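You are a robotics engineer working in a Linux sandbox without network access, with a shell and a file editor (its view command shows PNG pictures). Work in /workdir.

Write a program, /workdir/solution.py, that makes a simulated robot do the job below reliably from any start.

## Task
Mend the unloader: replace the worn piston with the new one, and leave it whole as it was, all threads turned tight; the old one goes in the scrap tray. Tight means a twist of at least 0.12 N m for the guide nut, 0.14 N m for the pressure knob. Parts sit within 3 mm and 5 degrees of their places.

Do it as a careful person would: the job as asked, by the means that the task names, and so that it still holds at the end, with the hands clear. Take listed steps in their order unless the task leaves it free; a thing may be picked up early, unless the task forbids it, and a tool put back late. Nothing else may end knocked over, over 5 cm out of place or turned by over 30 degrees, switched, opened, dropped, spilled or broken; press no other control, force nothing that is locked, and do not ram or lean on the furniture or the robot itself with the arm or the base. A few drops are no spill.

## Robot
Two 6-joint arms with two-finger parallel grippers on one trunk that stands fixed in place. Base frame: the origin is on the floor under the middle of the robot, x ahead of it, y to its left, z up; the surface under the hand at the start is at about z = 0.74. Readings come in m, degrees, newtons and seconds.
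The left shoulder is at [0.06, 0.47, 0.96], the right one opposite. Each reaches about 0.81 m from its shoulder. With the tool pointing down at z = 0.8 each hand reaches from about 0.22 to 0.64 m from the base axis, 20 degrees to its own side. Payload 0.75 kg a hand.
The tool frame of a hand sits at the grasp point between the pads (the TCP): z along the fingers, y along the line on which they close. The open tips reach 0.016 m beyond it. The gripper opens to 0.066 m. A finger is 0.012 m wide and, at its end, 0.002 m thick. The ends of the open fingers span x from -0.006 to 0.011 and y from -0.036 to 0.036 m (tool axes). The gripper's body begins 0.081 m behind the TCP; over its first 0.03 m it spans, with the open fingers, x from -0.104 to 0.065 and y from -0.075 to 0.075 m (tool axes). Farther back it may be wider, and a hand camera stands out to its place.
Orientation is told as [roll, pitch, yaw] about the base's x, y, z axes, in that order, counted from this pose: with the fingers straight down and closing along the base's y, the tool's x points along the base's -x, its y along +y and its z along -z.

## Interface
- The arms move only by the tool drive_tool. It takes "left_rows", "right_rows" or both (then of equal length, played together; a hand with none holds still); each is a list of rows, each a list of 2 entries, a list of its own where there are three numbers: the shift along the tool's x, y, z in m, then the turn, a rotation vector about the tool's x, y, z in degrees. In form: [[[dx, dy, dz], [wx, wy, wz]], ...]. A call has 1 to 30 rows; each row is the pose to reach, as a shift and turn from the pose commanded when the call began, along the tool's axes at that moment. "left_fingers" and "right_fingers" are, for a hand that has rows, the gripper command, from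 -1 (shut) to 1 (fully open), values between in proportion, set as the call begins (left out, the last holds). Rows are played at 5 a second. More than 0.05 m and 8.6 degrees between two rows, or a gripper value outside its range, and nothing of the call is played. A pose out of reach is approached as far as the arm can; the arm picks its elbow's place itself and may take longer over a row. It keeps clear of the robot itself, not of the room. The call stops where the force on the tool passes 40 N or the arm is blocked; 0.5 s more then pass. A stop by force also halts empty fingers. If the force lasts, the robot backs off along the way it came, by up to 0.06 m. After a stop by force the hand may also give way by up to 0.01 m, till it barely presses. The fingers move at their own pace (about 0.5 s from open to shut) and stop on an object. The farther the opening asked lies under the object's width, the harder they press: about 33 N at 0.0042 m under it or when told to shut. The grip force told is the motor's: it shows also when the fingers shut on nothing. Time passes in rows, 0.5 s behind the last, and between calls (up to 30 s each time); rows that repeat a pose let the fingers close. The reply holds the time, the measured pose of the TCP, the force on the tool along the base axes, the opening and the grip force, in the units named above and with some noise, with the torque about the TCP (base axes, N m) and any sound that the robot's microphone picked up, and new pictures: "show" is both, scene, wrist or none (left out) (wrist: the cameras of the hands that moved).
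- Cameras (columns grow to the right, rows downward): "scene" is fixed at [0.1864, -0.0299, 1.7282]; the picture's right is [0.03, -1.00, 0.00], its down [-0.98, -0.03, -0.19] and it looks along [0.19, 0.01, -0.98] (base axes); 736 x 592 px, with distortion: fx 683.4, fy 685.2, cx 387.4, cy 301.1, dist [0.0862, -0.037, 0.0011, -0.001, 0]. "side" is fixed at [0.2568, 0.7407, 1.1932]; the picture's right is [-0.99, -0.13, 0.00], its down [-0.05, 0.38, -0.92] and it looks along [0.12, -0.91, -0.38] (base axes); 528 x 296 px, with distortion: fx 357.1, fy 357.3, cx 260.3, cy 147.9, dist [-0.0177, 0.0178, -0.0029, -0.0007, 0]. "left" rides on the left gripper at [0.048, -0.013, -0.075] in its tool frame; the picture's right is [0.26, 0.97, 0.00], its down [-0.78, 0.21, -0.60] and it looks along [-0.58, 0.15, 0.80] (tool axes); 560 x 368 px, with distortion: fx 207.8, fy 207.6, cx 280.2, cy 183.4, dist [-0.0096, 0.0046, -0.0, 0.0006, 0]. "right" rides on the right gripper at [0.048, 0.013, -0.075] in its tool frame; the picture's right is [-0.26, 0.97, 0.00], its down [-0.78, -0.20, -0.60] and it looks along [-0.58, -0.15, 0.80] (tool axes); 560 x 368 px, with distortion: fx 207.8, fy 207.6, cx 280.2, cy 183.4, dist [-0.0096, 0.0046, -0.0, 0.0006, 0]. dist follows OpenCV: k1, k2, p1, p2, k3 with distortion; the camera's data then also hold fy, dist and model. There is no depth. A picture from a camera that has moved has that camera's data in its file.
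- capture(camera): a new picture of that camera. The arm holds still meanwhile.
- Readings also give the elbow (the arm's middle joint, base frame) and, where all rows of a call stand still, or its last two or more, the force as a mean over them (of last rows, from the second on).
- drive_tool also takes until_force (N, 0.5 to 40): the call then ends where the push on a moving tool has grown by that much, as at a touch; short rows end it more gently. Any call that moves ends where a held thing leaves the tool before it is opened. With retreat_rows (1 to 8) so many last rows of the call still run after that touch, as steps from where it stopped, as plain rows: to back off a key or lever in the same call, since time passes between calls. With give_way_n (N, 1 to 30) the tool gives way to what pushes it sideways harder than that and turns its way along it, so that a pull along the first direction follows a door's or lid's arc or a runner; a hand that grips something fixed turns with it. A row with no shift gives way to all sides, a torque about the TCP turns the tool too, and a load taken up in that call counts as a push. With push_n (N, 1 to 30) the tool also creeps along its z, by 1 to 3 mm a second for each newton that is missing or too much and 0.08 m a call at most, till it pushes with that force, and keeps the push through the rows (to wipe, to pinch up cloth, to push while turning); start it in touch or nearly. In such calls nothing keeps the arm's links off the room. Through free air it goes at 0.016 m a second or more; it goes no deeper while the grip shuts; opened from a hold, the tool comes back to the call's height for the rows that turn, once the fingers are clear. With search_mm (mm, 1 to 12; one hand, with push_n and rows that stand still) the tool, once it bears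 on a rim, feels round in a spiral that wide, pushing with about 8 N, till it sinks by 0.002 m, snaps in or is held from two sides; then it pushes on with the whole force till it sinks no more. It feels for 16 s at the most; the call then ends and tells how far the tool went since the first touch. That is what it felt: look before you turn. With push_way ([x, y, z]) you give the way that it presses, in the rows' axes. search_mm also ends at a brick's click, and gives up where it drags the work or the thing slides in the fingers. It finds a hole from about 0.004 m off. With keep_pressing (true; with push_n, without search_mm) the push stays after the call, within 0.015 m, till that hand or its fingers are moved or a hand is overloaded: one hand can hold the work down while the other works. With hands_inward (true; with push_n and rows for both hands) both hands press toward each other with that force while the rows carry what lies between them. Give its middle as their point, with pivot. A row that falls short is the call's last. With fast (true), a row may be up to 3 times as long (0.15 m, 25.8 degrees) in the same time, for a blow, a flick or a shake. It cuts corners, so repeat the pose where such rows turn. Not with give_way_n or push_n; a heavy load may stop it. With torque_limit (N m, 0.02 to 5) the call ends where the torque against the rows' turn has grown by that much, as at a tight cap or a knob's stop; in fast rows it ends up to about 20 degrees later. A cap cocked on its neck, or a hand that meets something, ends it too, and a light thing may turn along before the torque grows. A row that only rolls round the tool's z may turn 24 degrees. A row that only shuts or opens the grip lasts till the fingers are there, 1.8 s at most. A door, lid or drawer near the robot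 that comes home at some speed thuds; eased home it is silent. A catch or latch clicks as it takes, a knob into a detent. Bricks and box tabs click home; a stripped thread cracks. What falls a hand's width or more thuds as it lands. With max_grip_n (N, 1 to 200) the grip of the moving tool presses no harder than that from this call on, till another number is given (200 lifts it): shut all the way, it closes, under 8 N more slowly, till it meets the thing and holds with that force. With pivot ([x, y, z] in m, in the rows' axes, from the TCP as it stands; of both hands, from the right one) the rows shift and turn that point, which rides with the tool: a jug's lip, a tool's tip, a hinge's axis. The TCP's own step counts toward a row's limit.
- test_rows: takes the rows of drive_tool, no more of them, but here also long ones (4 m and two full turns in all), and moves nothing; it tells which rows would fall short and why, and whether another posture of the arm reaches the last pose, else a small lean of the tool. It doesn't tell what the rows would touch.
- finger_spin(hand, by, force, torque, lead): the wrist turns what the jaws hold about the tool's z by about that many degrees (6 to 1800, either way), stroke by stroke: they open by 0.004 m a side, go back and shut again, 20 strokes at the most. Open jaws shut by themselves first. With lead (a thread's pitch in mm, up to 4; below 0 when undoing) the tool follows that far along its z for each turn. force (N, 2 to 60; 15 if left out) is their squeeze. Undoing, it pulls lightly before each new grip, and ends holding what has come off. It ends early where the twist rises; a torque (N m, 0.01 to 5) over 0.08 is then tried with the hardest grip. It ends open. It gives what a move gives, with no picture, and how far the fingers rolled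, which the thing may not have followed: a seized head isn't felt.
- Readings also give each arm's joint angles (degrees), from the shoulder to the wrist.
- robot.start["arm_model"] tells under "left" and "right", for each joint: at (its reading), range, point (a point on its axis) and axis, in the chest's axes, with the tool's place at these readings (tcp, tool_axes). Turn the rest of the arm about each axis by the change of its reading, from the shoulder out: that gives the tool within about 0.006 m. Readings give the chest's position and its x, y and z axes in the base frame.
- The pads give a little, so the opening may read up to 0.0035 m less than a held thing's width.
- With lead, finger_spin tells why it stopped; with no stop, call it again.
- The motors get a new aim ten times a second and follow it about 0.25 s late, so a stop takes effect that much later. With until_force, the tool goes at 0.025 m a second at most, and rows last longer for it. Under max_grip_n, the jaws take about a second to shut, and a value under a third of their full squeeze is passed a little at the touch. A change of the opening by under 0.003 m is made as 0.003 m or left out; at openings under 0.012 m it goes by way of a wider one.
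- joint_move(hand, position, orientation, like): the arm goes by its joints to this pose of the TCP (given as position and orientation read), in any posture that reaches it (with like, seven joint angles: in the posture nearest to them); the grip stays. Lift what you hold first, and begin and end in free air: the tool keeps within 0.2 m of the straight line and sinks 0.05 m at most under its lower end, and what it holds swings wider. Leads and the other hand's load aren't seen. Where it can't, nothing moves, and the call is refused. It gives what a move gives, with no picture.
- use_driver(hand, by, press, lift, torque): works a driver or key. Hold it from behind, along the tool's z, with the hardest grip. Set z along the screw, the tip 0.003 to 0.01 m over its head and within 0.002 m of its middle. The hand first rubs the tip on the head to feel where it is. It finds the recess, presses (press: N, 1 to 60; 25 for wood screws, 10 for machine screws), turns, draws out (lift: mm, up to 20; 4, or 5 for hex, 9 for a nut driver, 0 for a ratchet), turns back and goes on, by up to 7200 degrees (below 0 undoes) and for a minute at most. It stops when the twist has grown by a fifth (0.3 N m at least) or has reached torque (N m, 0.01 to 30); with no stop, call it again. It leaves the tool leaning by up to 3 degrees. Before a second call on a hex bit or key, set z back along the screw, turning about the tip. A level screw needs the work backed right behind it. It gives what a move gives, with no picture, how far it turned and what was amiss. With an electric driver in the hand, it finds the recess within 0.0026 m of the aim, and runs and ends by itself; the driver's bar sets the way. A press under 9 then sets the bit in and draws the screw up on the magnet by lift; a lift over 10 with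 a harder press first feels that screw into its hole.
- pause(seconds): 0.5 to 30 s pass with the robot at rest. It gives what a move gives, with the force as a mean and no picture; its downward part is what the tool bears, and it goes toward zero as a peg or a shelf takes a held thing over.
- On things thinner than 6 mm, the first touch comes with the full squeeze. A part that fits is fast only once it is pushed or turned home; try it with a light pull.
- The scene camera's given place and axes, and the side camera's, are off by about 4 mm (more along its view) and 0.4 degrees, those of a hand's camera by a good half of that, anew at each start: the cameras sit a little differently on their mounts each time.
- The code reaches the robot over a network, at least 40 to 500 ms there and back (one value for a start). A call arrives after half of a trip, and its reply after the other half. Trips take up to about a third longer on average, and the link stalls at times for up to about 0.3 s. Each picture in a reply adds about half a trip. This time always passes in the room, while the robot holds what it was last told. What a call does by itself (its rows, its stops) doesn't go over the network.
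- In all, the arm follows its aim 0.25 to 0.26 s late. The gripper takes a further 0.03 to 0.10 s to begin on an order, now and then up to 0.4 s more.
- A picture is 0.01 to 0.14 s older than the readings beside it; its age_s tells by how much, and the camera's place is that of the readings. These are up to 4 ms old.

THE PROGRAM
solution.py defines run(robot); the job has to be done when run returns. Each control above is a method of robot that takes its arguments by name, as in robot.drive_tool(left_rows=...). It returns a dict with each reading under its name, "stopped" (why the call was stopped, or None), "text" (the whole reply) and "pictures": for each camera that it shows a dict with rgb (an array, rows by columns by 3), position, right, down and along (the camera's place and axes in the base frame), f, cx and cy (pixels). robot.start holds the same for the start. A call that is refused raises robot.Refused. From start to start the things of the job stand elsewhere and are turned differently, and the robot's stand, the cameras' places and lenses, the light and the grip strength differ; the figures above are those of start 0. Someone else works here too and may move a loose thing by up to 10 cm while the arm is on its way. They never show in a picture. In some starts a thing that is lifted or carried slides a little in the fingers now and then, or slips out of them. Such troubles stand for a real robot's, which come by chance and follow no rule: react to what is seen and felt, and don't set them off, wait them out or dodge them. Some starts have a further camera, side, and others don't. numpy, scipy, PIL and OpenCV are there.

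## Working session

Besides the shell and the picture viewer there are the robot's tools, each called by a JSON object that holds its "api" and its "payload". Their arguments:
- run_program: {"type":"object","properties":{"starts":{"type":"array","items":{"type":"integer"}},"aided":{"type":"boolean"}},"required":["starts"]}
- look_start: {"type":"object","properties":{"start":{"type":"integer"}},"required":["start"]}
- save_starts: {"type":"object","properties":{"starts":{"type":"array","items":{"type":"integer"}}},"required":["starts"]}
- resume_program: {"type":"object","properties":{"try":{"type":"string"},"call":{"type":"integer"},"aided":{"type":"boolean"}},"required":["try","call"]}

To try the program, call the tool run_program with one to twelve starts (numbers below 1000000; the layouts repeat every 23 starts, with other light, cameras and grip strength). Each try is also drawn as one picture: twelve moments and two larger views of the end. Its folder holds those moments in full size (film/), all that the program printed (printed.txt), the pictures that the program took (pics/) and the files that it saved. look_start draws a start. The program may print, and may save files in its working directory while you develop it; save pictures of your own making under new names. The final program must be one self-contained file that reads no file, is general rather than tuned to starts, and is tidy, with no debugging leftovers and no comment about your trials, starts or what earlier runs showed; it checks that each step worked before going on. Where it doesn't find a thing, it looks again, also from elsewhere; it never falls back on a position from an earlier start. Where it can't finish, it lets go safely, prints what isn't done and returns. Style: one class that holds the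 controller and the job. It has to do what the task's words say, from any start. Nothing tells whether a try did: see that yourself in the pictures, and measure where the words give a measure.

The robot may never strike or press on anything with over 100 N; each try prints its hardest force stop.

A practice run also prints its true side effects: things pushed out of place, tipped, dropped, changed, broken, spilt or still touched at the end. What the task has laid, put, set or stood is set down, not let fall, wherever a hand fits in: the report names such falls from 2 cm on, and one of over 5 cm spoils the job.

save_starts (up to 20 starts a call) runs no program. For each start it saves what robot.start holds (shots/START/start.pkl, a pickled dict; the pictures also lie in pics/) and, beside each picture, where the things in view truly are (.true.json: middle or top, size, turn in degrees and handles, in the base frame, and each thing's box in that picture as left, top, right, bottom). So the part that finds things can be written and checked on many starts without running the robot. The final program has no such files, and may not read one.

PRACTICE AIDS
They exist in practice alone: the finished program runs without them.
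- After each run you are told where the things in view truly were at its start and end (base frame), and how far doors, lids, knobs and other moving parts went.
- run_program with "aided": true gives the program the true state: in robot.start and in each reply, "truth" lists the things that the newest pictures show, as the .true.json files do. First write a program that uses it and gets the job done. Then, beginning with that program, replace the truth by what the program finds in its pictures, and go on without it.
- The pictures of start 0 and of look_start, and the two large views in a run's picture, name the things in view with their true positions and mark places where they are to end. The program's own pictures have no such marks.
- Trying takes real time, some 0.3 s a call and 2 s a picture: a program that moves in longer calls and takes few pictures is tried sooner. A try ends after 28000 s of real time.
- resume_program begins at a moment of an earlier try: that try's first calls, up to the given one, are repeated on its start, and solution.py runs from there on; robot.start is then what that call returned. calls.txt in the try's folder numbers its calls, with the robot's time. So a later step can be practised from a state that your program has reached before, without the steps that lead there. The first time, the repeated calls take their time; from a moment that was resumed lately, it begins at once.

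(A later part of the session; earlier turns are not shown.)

```bash
cd /workdir; ls; wc -l main.py; sed -n 1,330p main.py
```

```text
__pycache__
core.py
dev.py
dev_solution.py
ed.py
kin.py
lg.sh
main.py
main_v1.py
pics
probe.py
runs
shots
solution.py
start0
t1.py
t10.py
t11.py
t12.py
t13.py
t14.py
t15.py
t2.py
t3.py
t4.py
t5.py
t6.py
t7.py
t8.py
t9.py
tools.py
trial.py
trk.py
v
views.pkl
views2.pkl
1336 main.py
"""Mends the unloader: strips it, scraps the worn piston, fits the new one and builds it up again."""
from types import SimpleNamespace as Record

import cv2
import numpy as np
from scipy.ndimage import gaussian_filter1d, map_coordinates
from scipy.spatial import ConvexHull
from scipy.spatial.transform import Rotation

inv, norm = np.linalg.inv, np.linalg.norm
MM, DEG = 0.001, np.pi / 180
HANDS = ("left", "right")
TABLE = 0.74
UP = np.array([0.0, 0.0, 1.0])
DOWN = np.diag([-1.0, 1.0, -1.0])


# ---------------------------------------------------------------- poses (4 x 4 matrices)

def spin(vector):
    return cv2.Rodrigues(np.asarray(vector, float))[0]


def frame(place=(0, 0, 0), axes=np.eye(3)):
    pose = np.eye(4)
    pose[:3, :3], pose[:3, 3] = axes, place
    return pose


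def nudge(x):
    return frame(x[:3], spin(x[3:6]))


def upright(place, yaw=0.0):
    return frame(place, spin(UP * yaw))


def pointing(place, yaw, lean=0.0):
    """A tool pose with the fingers down, their tips leaning towards the heading yaw."""
    return frame(place, spin(UP * yaw) @ spin([0, -lean, 0]) @ DOWN)


def heading(pose):
    return np.arctan2(-pose[0, 1], pose[1, 1])


def carry(pose, points):
    return np.asarray(points) @ pose[:3, :3].T + pose[:3, 3]


def gap(goal, pose):
    """The shift and the turn, along the base's axes, that lead from pose to goal."""
    turn = Rotation.from_matrix(goal[:3, :3] @ pose[:3, :3].T).as_rotvec()
    return np.r_[goal[:3, 3] - pose[:3, 3], turn]


def shifted(pose, step):
    return frame(pose[:3, 3] + step[:3], pose[:3, :3] if len(step) == 3 else spin(step[3:]) @ pose[:3, :3])


def at_height(pose, z):
    return shifted(pose, UP * (z - pose[2, 3]))


def squared(axes):
    u, _, v = np.linalg.svd(np.array(axes, float).T)
    return u @ v


def wrapped(angle, period=2 * np.pi):
    return (angle + period / 2) % period - period / 2


def line(start, goal, pace):
    """Poses from start to goal, a row each, with a half step at either end."""
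    way = gap(goal, start)
    count = max(norm(way[:3]) / pace, norm(way[3:]) / (7 * DEG))
    if count <= 1:
        return [goal]
    count = int(np.ceil(count))
    return [shifted(start, way * part / count) for part in np.r_[0.5, np.ones(count - 1), 0.5].cumsum()]


# ---------------------------------------------------------------- shapes (lists of convex solids, sizes in mm)

def solid(corners, tone, edged=True):
    """A convex body. Its tone names the picture channel in which its outline is sought."""
    corners = np.asarray(corners, float)
    hull = ConvexHull(corners)
    planes, face = np.unique(np.round(hull.equations, 7) + 0.0, axis=0, return_inverse=True)
    edges = [(tri[k - 1], tri[k - 2], face[i], face[near[k]])
             for i, (tri, near) in enumerate(zip(hull.simplices, hull.neighbors))
             for k in range(3) if near[k] > i and face[i] != face[near[k]]]
    return Record(corners=corners, planes=planes, edges=np.array(edges), tone=tone, edged=edged)


def block(xs, ys, zs, tone, edged=True):
    return solid([[x * MM, y * MM, z * MM] for x in xs for y in ys for z in zs], tone, edged)


def lathe(profile, tone, edged=True, sides=24, pose=np.eye(4)):
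    a = np.arange(sides) * 2 * np.pi / sides
    rings = [np.c_[r * np.cos(a), r * np.sin(a), np.full(sides, z)] for r, z in profile]
    return solid(carry(pose, np.concatenate(rings) * MM), tone, edged)


def placed(solids, pose, edged=True):
    out = []
    for s in solids:
        normals = s.planes[:, :3] @ pose[:3, :3].T
        planes = np.c_[normals, s.planes[:, 3] - normals @ pose[:3, 3]]
        out.append(Record(corners=carry(pose, s.corners), planes=planes, edges=s.edges, tone=s.tone,
                          edged=s.edged and edged))
    return out


def finger_solids(opening, tone, margin=0.0, length=20):
    """The two fingers in the tool frame, from their tips to length behind the TCP."""
    out = []
    for side in (1, -1):
        rings = []
        for z in (16.3 + margin, -length):
            t = (16.3 - z) / 36.3
            xs = (8.7 + 7.3 * t + margin, -1.1 - 12.7 * t - margin)
            ys = (3.4 * t - margin, 1.8 + 15.7 * t + margin)
            rings += [[x * MM, side * (opening / 2 + y * MM) - 0.5 * MM, z * MM] for x in xs for y in ys]
        out.append(solid(rings, tone, margin == 0))
    return out


def hand_points(opening):
    """Points on the underside of the fingers, the gripper's body and the camera, in the tool frame."""
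    fingers = [[x, side * (opening / 2 / MM + y), 16 - t] for t in range(0, 97, 12) for side in (1, -1)
               for x in np.linspace(-1 - 0.35 * t, 9 + 0.2 * t, 3) for y in np.linspace(0, 2 + 0.43 * t, 3)]
    body = [[x, y, -81] for x in np.linspace(-104, 65, 13) for y in np.linspace(-75, 75, 11)]
    camera = [[x, y, -66] for x in (35, 50, 65) for y in range(-30, 31, 15)]
    return np.array(fingers + body + camera) * MM


PORTS = frame((0, 0, 26 * MM), spin([np.pi / 2, 0, 0]))
VALVE = [block((-52, 52), (-65, 65), (0, 8), "dark"),
         block((19.5, 32.8), (-29.8, 29.8), (8, 33.7), "blue"),
         block((-32.8, -19.5), (-29.8, 29.8), (8, 33.7), "blue"),
         block((-19.4, 19.4), (-22.2, 22.2), (8, 39.3), "brass"),
         lathe([(12.4, -33.3), (12.4, 33.3)], "brass", True, 6, PORTS),
         lathe([(7.5, -47.4), (7.5, 47.4)], "brass", True, 16, PORTS),
         lathe([(20, 30), (20, 51)], "brass", False),
         lathe([(15, 50), (15, 66)], "brass", False),
         block((-39, 39), (-8, 8), (13, 29), "light", False)]
VALVE += [lathe([(7.2, 8), (7.2, 13.9)], "light", True, 12, frame((x * MM, y * MM, 0)))
          for x in (-40.8, 40.8) for y in (-53.8, 53.8)]
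TRAY = [block((-60, 60), (-75, 75), (0, 26), "brass")]
TRAY_FLOOR = 4 * MM
KNOB = [lathe([(19.9, 0), (19.9, 26)], "red", sides=32),
        lathe([(20.6, 26), (20.6, 61.7), (16.3, 66)], "red", sides=32)]
SPRING = [lathe([(9.2, 2.1), (10.2, 3.6), (10.2, 29.1), (9.2, 30.6)], "blue")]
NUT = [lathe([(8.5, 0), (8.5, 4)], "brass"),
       lathe([(13.8, 4), (13.8, 15.5), (12, 17)], "brass", True, 6, upright((0, 0, 0), 30 * DEG))]
NEW_PISTON = [lathe([(8.2, 0), (8.2, 17.4)], "steel", False), lathe([(8.7, 3.8), (8.7, 14.2)], "green"),
              lathe([(8.4, 17.5), (5, 20.5)], "light"), lathe([(5, 20.5), (5, 62.8), (4, 64)], "steel")]
WORN_PISTON = [lathe([(8.5, 0), (8.5, 17.5), (5, 20.5)], "rust"), lathe([(5, 20.5), (5, 62.8), (4, 64)], "rust")]


def make_part(name, shape, tone, width, pad, seat, loose=None, run=0, squeeze=200, flats=False):
    """width: opening when held; pad: height of the grip over the foot; seat, loose: height of the foot over
    the table when fitted, and when lying on its thread; run: degrees of thread."""
    corners = np.concatenate([s.corners for s in shape])
    return Record(name=name, shape=shape, tone=tone, width=width * MM, pad=pad * MM, seat=seat * MM,
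                  loose=(loose or seat) * MM, run=run * DEG, squeeze=squeeze, flats=flats, corners=corners,
                  radius=norm(corners[:, :2], axis=1).max(), height=corners[:, 2].max(),
                  place="valve", pose=None, turned=run * DEG, missed=0)


def on_end(pose):
    return abs(pose[2, 2]) > 0.7


def standing(pose):
    return pose[2, 2] > 0.7


def middle(part, pose):
    return carry(pose, UP * part.height / 2)


def resting(part, axes, spot):
    """The part at rest on spot, on an end or on its side, whichever is nearest to axes."""
    level = axes[:, 2] * (UP if on_end(axes) else 1 - UP)
    level /= norm(level)
    centre = spot + UP * (part.height / 2 if on_end(axes) else part.radius)
    return frame(centre - level * part.height / 2, spin(np.cross(axes[:, 2], level)) @ axes)


def attitudes(part, spot):
    """The ways in which the part may rest on spot, in groups: standing, lying, and upside down."""
    def turned(yaws, tilt, roll=0):
        return [resting(part, spin(UP * yaw * DEG) @ spin([0, tilt * DEG, 0]) @ spin(UP * roll * DEG), spot)
                for yaw in yaws]

    yaws = (0, 20, 40) if part.flats else (0,)
    groups = [turned(yaws, 0), turned(range(0, 360, 15), 90, 30)]
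    return groups + [turned(yaws, 180)] * bool(part.run)


# ---------------------------------------------------------------- pictures

EDGE_BIAS = {"dark": -0.45, "blue": -0.5, "brass": -0.1, "red": 0.1, "light": -1.05}


def make_view(picture):
    """A picture with its camera, balanced to the grey of the table and split into tones."""
    rgb = picture["rgb"].astype(np.float32)
    light = rgb.mean(2)
    plain = (light > 50) & (light < 240) & (np.ptp(rgb, axis=2) < 0.3 * light)
    if not plain.any():
        plain = light > 0
    colour = rgb / np.median(rgb[plain] / light[plain][:, None], 0) / np.median(light[plain])
    r, g, b = np.moveaxis(colour, 2, 0)
    grey = colour.mean(2)
    tones = {"dark": -grey, "tip": -grey, "light": grey, "steel": grey, "blue": 2 * (b - r), "brass": 1.5 * (g - b),
             "red": 1.5 * (r - 2 * g + b).clip(0), "green": 4 * np.minimum(g - r, g - b).clip(0) / (grey + 0.3),
             "rust": (r - b) / (grey + 0.2) - 0.5 * grey}
    lens = np.array([[picture["f"], 0, picture["cx"]], [0, picture.get("fy", picture["f"]), picture["cy"]], [0, 0, 1]])
    pose = frame(picture["position"], squared([picture["right"], picture["down"], picture["along"]]))
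    return Record(pose=pose, lens=lens, dist=np.array(picture.get("dist", [0] * 5), float), rgb=picture["rgb"],
                  colour=colour, tones=tones, cover=[])


def project(view, points):
    """Pixels of points that are given in the camera's frame."""
    x, y = (points[:, :2] / np.maximum(points[:, 2:], 1e-4)).T
    k1, k2, p1, p2, k3 = view.dist
    q = x * x + y * y
    held = np.minimum(q, (np.hypot(*view.rgb.shape[:2]) * 0.6 / view.lens[0, 0]) ** 2)
    s = 1 + held * (k1 + held * (k2 + held * k3))
    bent = np.c_[x * s + 2 * p1 * x * y + p2 * (q + 2 * x * x), y * s + p1 * (q + 2 * y * y) + 2 * p2 * x * y]
    return bent * np.diag(view.lens)[:2] + view.lens[:2, 2]


def rays(view, pixels):
    flat = cv2.undistortPoints(np.asarray(pixels, float).reshape(-1, 1, 2), view.lens, view.dist)[:, 0]
    return np.c_[flat, np.ones(len(flat))]


def sighted(view, points, z):
    """Where the lines of sight through points meet the level z."""
    eye = view.pose[:3, 3]
    return eye + (points - eye) * ((z - eye[2]) / np.minimum(points[..., 2:] - eye[2], -1e-3))


def first_hit(solids, ways):
    nearest, which = np.full(len(ways), np.inf), np.full(len(ways), -1)
    for i, s in enumerate(solids):
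        slope = ways @ s.planes[:, :3].T
        slope[np.abs(slope) < 1e-12] = 1e-12
        reach = -s.planes[:, 3] / slope
        enter, leave = np.where(slope < 0, reach, 0).max(1), np.where(slope > 0, reach, np.inf).min(1)
        hit = (enter < leave) & (enter < nearest)
        nearest[hit], which[hit] = enter[hit], i
    return which


def outline(view, solids, spacing=2.0):
    """Points on the visible outlines of solids (camera frame), with their pixels and outward normals."""
    parts = [np.zeros((0, 8))]
    for i, s in enumerate(solids):
        if not s.edged or s.corners[:, 2].min() < 0.005:
            continue
        front = s.planes[:, 3] > 0
        rim = s.edges[front[s.edges[:, 2]] != front[s.edges[:, 3]]]
        a, b = s.corners[rim[:, 0]], s.corners[rim[:, 1]]
        length = norm(project(view, a) - project(view, b), axis=1).clip(1e-6, 900)
        reach = np.cumsum(length)
        stops = np.arange(spacing / 2, length.sum(), spacing)
        k = np.searchsorted(reach, stops).clip(0, len(reach) - 1)
        points = b[k] + (a[k] - b[k]) * ((reach[k] - stops) / length[k])[:, None]
        pixels = project(view, points)
        normal = (project(view, points + 1e-3 * (b[k] - a[k])) - pixels)[:, ::-1] * [1, -1]
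        normal /= norm(normal, axis=1)[:, None] + 1e-15
        normal *= np.sign(np.sum(normal * (pixels - project(view, s.corners.mean(0)[None])), 1))[:, None]
        parts.append(np.c_[np.full(len(k), i), points, pixels, normal])
    found = np.concatenate(parts)
    found = found[((found[:, 4:6] > 3) & (found[:, 4:6] < np.array(view.rgb.shape[1::-1]) - 4)).all(1)]
    tones = np.array([s.tone for s in solids] + ["table"])
    own = tones[found[:, 0].astype(int)]
    if len(found):
        inside, outside = (first_hit(solids, rays(view, found[:, 4:6] + d * found[:, 6:8])) for d in (-1.5, 2.0))
        clear = ((inside == found[:, 0]) & (tones[outside] != own) & (tones[outside] != "finger")
                 & ((own != "dark") | (outside < 0)))
        found, own = found[clear], own[clear]
    return Record(points=found[:, 1:4], pixels=found[:, 4:6], normals=found[:, 6:8], tones=own)


def seek_edges(view, rim, reach):
    """For each outline point: how far along its normal the picture's edge lies, and how sure that is."""
    steps = np.arange(-reach - 2, reach + 2.01, 0.5)
    track = rim.pixels[:, None] + steps[None, :, None] * rim.normals[:, None]
    profile = np.zeros(track.shape[:2])
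    for tone in set(rim.tones):
        own = rim.tones == tone
        profile[own] = map_coordinates(view.tones[tone], [track[own][..., 1], track[own][..., 0]], order=1,
                                       mode="nearest")
    fall = -2 * gaussian_filter1d(profile, 1.4, axis=1, order=1, mode="nearest")
    fall = np.where((rim.tones == "steel")[:, None], np.abs(fall), fall)
    inner = fall[:, 4:-4]
    peak = (inner >= fall[:, 3:-5]) & (inner >= fall[:, 5:-3])
    worth = (np.minimum(inner, 0.08) + 0.2 * inner) * np.exp(-0.5 * (steps[4:-4] / reach) ** 2)
    k = np.where(peak, worth, -1).argmax(1) + 4
    row = np.arange(len(k))
    a, b, c = fall[row, k - 1], fall[row, k], fall[row, k + 1]
    offset = steps[k] + np.clip(0.25 * (a - c) / np.minimum(a - 2 * b + c, -1e-9), -0.5, 0.5)
    bias = np.array([EDGE_BIAS.get(tone, 0.0) for tone in rim.tones])
    return offset - bias, peak[row, k - 4] * np.clip((b - 0.015) / 0.05, 0, 1)


def fit(view, shape, pose, spread, reaches=(6, 4, 2.5, 2), start=np.zeros(6)):
    """Nudges pose, by about spread at the most, till the outline of shape lies on the picture's edges."""
    prior, x = np.diag(1 / np.square(spread)), np.array(start, float)
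    before = inv(view.pose) @ pose
    for reach in reaches:
        rim = outline(view, placed(shape, before @ nudge(x)) + view.cover)
        if len(rim.points) < 5:
            return Record(pose=pose, x=x, count=0, share=0.0, information=prior)
        offset, trust = seek_edges(view, rim, reach)
        points = carry(inv(before @ nudge(x)), rim.points)

        def misses(x):
            return np.sum((project(view, carry(before @ nudge(x), points)) - rim.pixels) * rim.normals, 1) - offset

        for _ in range(4):
```

```bash
cd /workdir; sed -n 330,720p main.py
```

```text
        for _ in range(4):
            miss = misses(x)
            slope = np.stack([(misses(x + 1e-6 * e) - miss) / 1e-6 for e in np.eye(6)], 1)
            weight = trust / (1 + (3 * miss / reach) ** 2) ** 2
            information = slope.T @ (slope * weight[:, None]) + prior
            x = x - np.linalg.solve(information, slope.T @ (weight * miss) + prior @ x)
    good = (np.abs(misses(x)) < 1) & (trust > 0.3)
    return Record(pose=pose @ nudge(x), x=x, count=int(good.sum()), share=good.mean(), information=information,
                  points=points, good=good)


def best_guesses(view, shape, poses, motions, count):
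    """The most promising of the poses that the motions (camera frame) make of the given ones."""
    height, width = view.rgb.shape[:2]
    slopes, scores = {}, np.zeros((len(poses), len(motions)))
    for score, pose in zip(scores, poses):
        rim = outline(view, placed(shape, inv(view.pose) @ pose) + view.cover, 3.0)
        for tone in set(rim.tones):
            if tone not in slopes:
                slopes[tone] = np.gradient(cv2.GaussianBlur(view.tones[tone], (0, 0), 1.8))
            own, (down, across) = rim.tones == tone, slopes[tone]
            points = np.einsum("kij,nj->kni", motions[:, :3, :3], rim.points[own]) + motions[:, None, :3, 3]
            u, v = project(view, points.reshape(-1, 3)).round().astype(int).T.reshape(2, len(motions), -1)
            x, y = u.clip(0, width - 1), v.clip(0, height - 1)
            fall = -(across[y, x] * rim.normals[own, 0] + down[y, x] * rim.normals[own, 1])
            fall /= np.hypot(across[y, x], down[y, x]) + 0.02
            score += (fall * (fall if tone == "steel" else np.abs(fall)) * (x == u) * (y == v)).sum(1)
    where = project(view, motions[:, :3, :3] @ carry(inv(view.pose), poses[0][:3, 3]) + motions[:, :3, 3])
    best = []
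    for _ in range(count):
        i, k = np.unravel_index(scores.argmax(), scores.shape)
        best.append(view.pose @ motions[k] @ inv(view.pose) @ poses[i])
        scores[i, norm(where - where[k], axis=1) < 5] = -np.inf
    return best


def match(view, shape, poses, span):
    """Finds shape, which rests about as at one of poses, within span of there."""
    grid = np.linspace(-span, span, 25)
    slides = np.array([frame(view.pose[:3, :3].T @ [a, b, 0]) for a in grid for b in grid])
    slack = 1e-5 if on_end(poses[0]) else 0.05
    spread = [0.01, 0.01, slack * 0.03, slack, slack, 0.2 if len(poses) > 1 else 1e-5]
    fits = []
    for guess in best_guesses(view, shape, poses, slides, 3):
        level = upright(guess[:3, 3])
        found = fit(view, placed(shape, inv(level) @ guess), level, spread)
        found.pose = found.pose @ inv(level) @ guess
        fits.append(found)
    return max(fits, key=merit)


def merit(found):
    return found.count * found.share


# ---------------------------------------------------------------- maps of the table

CELL, CORNER, CELLS = 2 * MM, np.array([0.1, -0.6]), (350, 600)
GRID = np.dstack([np.indices(CELLS).transpose(1, 2, 0) * CELL + CORNER, np.full(CELLS, TABLE)])


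def cells(points):
    return np.round((np.asarray(points)[..., :2] - CORNER) / CELL).astype(np.int32)


def read_map(chart, points):
    row, column = np.moveaxis(cells(points).clip(0, np.array(CELLS) - 1), -1, 0)
    return chart[row, column]


def disc(radius):
    size = 2 * round(radius / CELL) + 1
    return cv2.getStructuringElement(cv2.MORPH_ELLIPSE, (size, size))


def grown(mask, radius):
    return cv2.dilate(mask.astype(np.uint8), disc(radius)) > 0


def depth(mask):
    """How far each cell lies inside of mask."""
    return cv2.distanceTransform(mask.astype(np.uint8), cv2.DIST_L2, 5) * CELL


def distances(point):
    return norm(GRID[..., :2] - point[:2], axis=2)


def overhead(view, image, height=0.0):
    """image as a map of what lies at that height over the table."""
    pixels = project(view, carry(inv(view.pose), (GRID + UP * height).reshape(-1, 3)))
    return cv2.remap(image, pixels.reshape(*CELLS, 2).astype(np.float32), None, cv2.INTER_LINEAR)


def relief(solids):
    heights = np.zeros(CELLS, np.float32)
    for s in sorted(solids, key=lambda s: s.corners[:, 2].max()):
        cv2.fillConvexPoly(heights, cv2.convexHull(cells(s.corners)[:, ::-1].copy()), s.corners[:, 2].max() - TABLE)
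    return heights


def hidden(view, solids):
    """The cells that solids hide from view."""
    mask = np.zeros(CELLS, np.uint8)
    for s in solids:
        cv2.fillConvexPoly(mask, cv2.convexHull(cells(sighted(view, s.corners, TABLE))[:, ::-1].copy()), 1)
    return mask > 0


def regions(mask, least=0.0):
    """The connected parts of mask that cover at least that area, largest first."""
    count, labels, stats, _ = cv2.connectedComponentsWithStats(mask.astype(np.uint8), connectivity=4)
    areas = stats[:, cv2.CC_STAT_AREA] * CELL ** 2
    return [labels == k for k in sorted(range(1, count), key=lambda k: -areas[k]) if areas[k] >= least]


def bare_table(view, valve):
    """The plain surface that surrounds the valve."""
    colour = np.log(overhead(view, cv2.GaussianBlur(view.colour, (0, 0), 0.8)) + 0.15)
    edges = cv2.morphologyEx(colour, cv2.MORPH_GRADIENT, disc(CELL)).max(2) > 0.1
    edges = cv2.morphologyEx(edges.astype(np.uint8), cv2.MORPH_CLOSE, disc(2 * CELL)) > 0
    around = np.abs(distances(valve[:3, 3]) - 0.11) < 0.03
    return max(regions(~edges, 0.003) or [~edges], key=lambda region: (region & around).sum())


def find_valve(view):
    """Tries the whole unloader on each red patch; the leaflet's drawings of it don't fit."""
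    shape = VALVE + placed(KNOB, frame(UP * 52 * MM))
    fits = []
    for patch in regions(overhead(view, view.tones["red"], 0.1) > 0.5, 6e-4)[:6]:
        fits.append(match(view, shape, [upright(GRID[patch].mean(0), yaw * DEG) for yaw in range(-90, 90, 6)], 0.018))
    found = max(fits, key=merit, default=None)
    return found.pose if found and found.share > 0.55 and found.count > 80 else None


def find_tray(view):
    yellow = overhead(view, view.tones["brass"], 0.018) > 0.45
    for patch in regions(cv2.morphologyEx(yellow.astype(np.uint8), cv2.MORPH_OPEN, disc(2 * MM)), 0.006):
        centre, size, angle = cv2.minAreaRect(GRID[patch][:, :2].astype(np.float32) / MM)
        if norm(np.sort(size) - [120, 150]) < 25:
            return upright([*np.multiply(centre, MM), TABLE], (angle + 90 * (size[0] > size[1])) * DEG)
    return None


def blurred(chart, radius):
    return cv2.GaussianBlur(chart.astype(np.float32), (0, 0), radius / CELL)


def peaks(chart, least, count=3, apart=0.035):
    spots = []
    while len(spots) < count and chart.max() > least:
        spots.append(GRID.reshape(-1, 3)[chart.argmax()])
        chart = np.where(distances(spots[-1]) < apart, least, chart)
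    return spots


def piston_spots(view, strange):
    """Where the new piston may stand, best first: bright at both ends, unexplained, with little else around."""
    def bright(level):
        chart = cv2.morphologyEx(overhead(view, view.tones["light"], level), cv2.MORPH_TOPHAT, disc(26 * MM))
        return chart * read_map(strange, sighted(view, GRID + UP * level, TABLE))

    body = bright(20 * MM)
    chart = np.sqrt(blurred(body, 4.3 * MM) * blurred(bright(64 * MM), 2.5 * MM)) - 1.5 * blurred(body, 16 * MM)
    return peaks(chart * read_map(blurred(~strange, 25 * MM) ** 3, sighted(view, GRID + UP * 20 * MM, TABLE)), 0.002)


def fresh_spots(view, first, part, known):
    """Spots in the part's colour that have appeared since the view first, and are none of the known solids."""
    changed = cv2.GaussianBlur(np.abs(view.colour - first.colour).max(2), (0, 0), 1) > 0.12
    chart = overhead(view, view.tones[part.tone].clip(0, 0.5) * changed, part.radius)
    chart *= read_map(~grown(hidden(view, known), 4 * MM), sighted(view, GRID + UP * part.radius, TABLE))
    return peaks(blurred(chart, 5 * MM) * np.exp(-distances(part.pose[:3, 3]) / 0.3), 0.02)


# ---------------------------------------------------------------- an arm and its errors

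JOINTS = [0, 1, 3, 4, 5, 6]
# Spread of the errors: six joint zeros, the camera's mount, the arm's base, and the sag of three joints.
ERROR_SPREAD = np.r_[[0.8 * DEG] * 3, [2.5 * DEG] * 3, [2.5 * MM] * 3, [0.25 * DEG] * 3,
                     [10 * MM] * 2, 3 * MM, [0.3 * DEG] * 2, 1 * DEG, [0.4 * DEG] * 3]


def make_arm(start, hand):
    """The arm's model. Its last joint counts about the tool's z, in whichever way it is read."""
    model = start["arm_model"][hand]
    chest = frame(start["chest position"], squared(start["chest axes"]))
    signs = np.r_[np.ones(5), np.sign(np.dot(model["axis"][6], model["tool_axes"][2]))]
    axes = np.array(model["axis"])[JOINTS] @ chest[:3, :3].T * signs[:, None]
    return Record(signs=signs, zero=np.radians(model["at"])[JOINTS] * signs,
                  limits=np.sort(np.radians(model["range"])[JOINTS] * signs[:, None]),
                  points=carry(chest, model["point"])[JOINTS], axes=axes / norm(axes, axis=1)[:, None],
                  tool=chest @ frame(model["tcp"], squared(model["tool_axes"])), error=np.zeros(len(ERROR_SPREAD)),
                  aim=None, doubt=1.0, mount=None, fingers=None, sightings=[], ranges={})


def chain(arm, angles):
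    """The tool's pose as the motors tell it, and its Jacobian."""
    pose, points, axes = np.eye(4), [], []
    for point, axis, turn in zip(arm.points, arm.axes, angles - arm.zero):
        points.append(carry(pose, point))
        axes.append(pose[:3, :3] @ axis)
        rotation = spin(axis * turn)
        pose = pose @ frame(point - rotation @ point, rotation)
    pose = pose @ arm.tool
    axes = np.array(axes)
    return pose, np.r_[np.cross(axes, pose[:3, 3] - points).T, axes.T]


def true_chain(arm, angles, error=None):
    """The same with the arm's errors taken in."""
    error = arm.error if error is None else error
    lever = chain(arm, angles)[1][2]
    bent = angles + error[:6]
    bent[[1, 2, 4]] += error[18:21] * lever[[1, 2, 4]] / [0.55, 0.3, 0.2]
    pose, slope = chain(arm, bent)
    base = frame(arm.points[1]) @ nudge(error[12:18]) @ frame(-arm.points[1])
    return base @ pose, slope


def solve(arm, goal, angles, kinematics=true_chain):
    """The joint angles near the given ones that reach goal, and whether they do. The elbow stays bent."""
    low, high = arm.limits[:, 0] + np.array([3, 3, 12, 3, 3, 3]) * DEG, arm.limits[:, 1] - 3 * DEG
    for _ in range(30):
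        pose, slope = kinematics(arm, angles)
        miss = gap(goal, pose)
        if np.abs(miss).max() < 2e-6:
            break
        step = np.linalg.solve(slope.T @ slope + 1e-6 * np.eye(6), slope.T @ miss)
        angles = np.clip(angles + step / max(1, np.abs(step).max() / 0.3), low, high)
    return angles, np.abs(miss).max() < 1e-4


def reaches(arm, goal):
    """Whether the arm gets there without being stretched out or having its wrist in line."""
    angles, reached = solve(arm, goal, arm.zero)
    return reached and angles[2] > 28 * DEG and angles[4] > 20 * DEG


def bearing(arm, point):
    way = point[:2] - arm.points[1][:2]
    return np.arctan2(way[1], way[0])


def friction_band(arm, angles):
    """How far each joint's aim may lie below and above the joint before it follows."""
    lever = abs(chain(arm, angles)[1][2, 1])
    return np.array([[-0.15, -0.15 - 1.7 * lever, -0.35, -0.2, -0.2, -0.2],
                     [0.15, 0.1 + 0.9 * lever, 0.35, 0.2, 0.2, 0.2]]) * DEG


def camera_pose(arm, angles, error=None):
    error = arm.error if error is None else error
    return true_chain(arm, angles, error)[0] @ nudge(error[6:12]) @ arm.mount


def whitener(found, shift, turn):
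    return inv(np.linalg.cholesky(inv(found.information) + np.diag(np.square([shift] * 3 + [turn] * 3))))


def recalibrate(arm, valve):
    """Fits the arm's errors to what its camera has seen of the fingers and of the valve."""
    def misses(error):
        out = [error / ERROR_SPREAD, arm.fingers[1] @ (error[6:12] - arm.fingers[0])]
        for angles, seen, weight in arm.sightings:
            miss = weight @ gap(inv(seen) @ inv(camera_pose(arm, angles, error)) @ valve, np.eye(4))
            out.append(miss / (1 + miss @ miss / 30) ** 0.25)
        return np.concatenate(out)

    for _ in range(4):
        miss = misses(arm.error)
        slope = np.stack([(misses(arm.error + 1e-3 * e) - miss) / 1e-3 for e in np.diag(ERROR_SPREAD)], 1)
        arm.error = arm.error - ERROR_SPREAD * np.linalg.lstsq(slope, miss, rcond=None)[0]


# ---------------------------------------------------------------- the job

PAD = 8 * MM            # the pads grip this far beyond the TCP
SPARE = 17 * MM         # the fingers open this much wider than a part
HOVER = TABLE + 0.142   # the TCP is this high when a part clears the valve
WRIST = 165 * DEG       # a stroke runs between minus and plus this wrist angle
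TIGHT = 0.31            # twist to be read on a thread: twice what is asked, as the reading includes friction
LEANS = np.array([0, 10, 20, 30]) * DEG
TURNS = np.array([0, 20, -20, 40, -40, 60, -60, 80, -80, 100, -100]) * DEG
FORTH, BACK = 48 * DEG, -42 * DEG   # leaning from one of these to the other tips a part by a quarter turn
# Views of the valve for calibration: turn from the arm's bearing, distance back, height, lean.
VANTAGES = [(0, 60, 180, 0), (45, 50, 160, 5), (-45, 50, 160, 5), (0, 80, 125, 10), (0, 0, 150, 0),
            (70, 60, 150, 10), (-70, 60, 150, 10), (0, 60, 140, 20), (20, 20, 145, 0)]
PROBES = [np.zeros(3)] + [spin(UP * turn * DEG) @ [radius * MM, 0, 0]
                          for radius, first in ((2, 0), (3.6, 30)) for turn in first + np.r_[0, 180, 60, 240, 120, 300]]


def grasp_pose(part, yaw, lean=0.0):
    """The tool's pose for taking the part where it rests."""
    point = carry(part.pose, UP * part.pad)
    point[2] = max(point[2], TABLE + 10 * MM)
    return pointing(point, yaw, lean) @ frame(-UP * PAD)


def gripped(tool, pose):
    """How a part at pose sits in the tool's frame once the fingers have squared and centred it."""
    hold = inv(tool) @ pose
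    across, axis = np.array([0, 1, 0]), hold[:3, 2] * [1, 0, 1]
    return frame(hold[:3, 3] * [1, 0, 1], squared([np.cross(across, axis), across, axis]))


def room(pose, points, heights):
    """The least height of points, which ride on pose, over what is under them."""
    points = carry(pose, points)
    return (points[:, 2] - TABLE - read_map(heights, points)).min()


class Mender:
    """The controller and the job. A LookupError is a trouble to recover from, a RuntimeError ends the job."""

    def __init__(self, robot):
        self.robot, self.now = robot, robot.start
        self.knob = make_part("pressure knob", KNOB, "red", width=39.5, pad=15, seat=52, loose=58, run=1450)
        self.spring = make_part("spring", SPRING, "blue", width=20, pad=13, seat=79, squeeze=15)
        self.nut = make_part("guide nut", NUT, "brass", width=23.3, pad=15, seat=62, loose=65, run=1080, flats=True)
        self.worn = make_part("worn piston", WORN_PISTON, "rust", width=8.7, pad=38, seat=40)
        self.new = make_part("new piston", NEW_PISTON, "green", width=8.7, pad=38, seat=40)
        self.new.place = "lost"
        self.parts = [self.knob, self.spring, self.nut, self.worn, self.new]
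        self.arms = {hand: make_arm(robot.start, hand) for hand in HANDS}
        self.hand = self.worker = self.valve = self.tray = None
        self.held = self.hold = self.lean = self.grip = None
        self.dangle = 0.0
        self.first = self.scene = self.bare = self.strange = None
        self.ground = np.zeros(CELLS, np.float32)

    # ------------------------------------------------------------ the steps

    def mend(self):
        steps = [("find the things", self.prepare)]
        for part in (self.knob, self.spring, self.nut):
            steps.append((f"take off the {part.name}", lambda part=part: self.take_off(part)))
        steps.append(("scrap the worn piston", lambda: self.bring(self.worn, "tray")))
        for part in (self.new, self.nut, self.spring, self.knob):
            steps.append((f"fit the {part.name}", lambda part=part: self.fit_part(part)))
        steps.append(("check the result", self.inspect))
        try:
            while steps:
                self.persist(steps[0][1])
                steps.pop(0)
            print("The unloader is mended.")
        except (RuntimeError, self.robot.Refused) as reason:
            print(f"Stopped: {reason}. Not done: {', '.join(name for name, _ in steps)}.")
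            self.let_go()

    def persist(self, step):
        """Does the step. After a trouble it looks at the table anew and takes the step up again."""
        for attempt in range(8):
            try:
                if attempt:
                    self.withdraw()
                    self.survey()
                return step()
            except LookupError as trouble:
                print(f"Trouble: {trouble}.")
        raise RuntimeError("the troubles do not end")

    def prepare(self):
        for self.hand in HANDS:
            if self.arm.mount is None:
                self.find_fingers(make_view(self.robot.start["pictures"][self.hand]))
        for self.hand in HANDS:
            self.park()
        self.survey()
        self.worker = self.nearest_hand(self.valve[:3, 3])
        self.search(self.new)

    def take_off(self, part):
        if part.run and part.turned > 0:
            self.unscrew(part, part.turned + 100 * DEG)
        self.bring(part, "table")

    def fit_part(self, part):
        for _ in range(3):
            if not part.turned:
                self.bring(part, "valve")
            if not part.run or self.screw_on(part) and part.turned > 0.7 * part.run:
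                return
            print(f"The {part.name} did not run down its thread; it comes off again.")
            self.take_off(part)
        raise RuntimeError(f"the {part.name} does not take its thread")

    def inspect(self):
        self.survey()
        if not self.tray_is_filled():
            self.worn.place = "lost"
```

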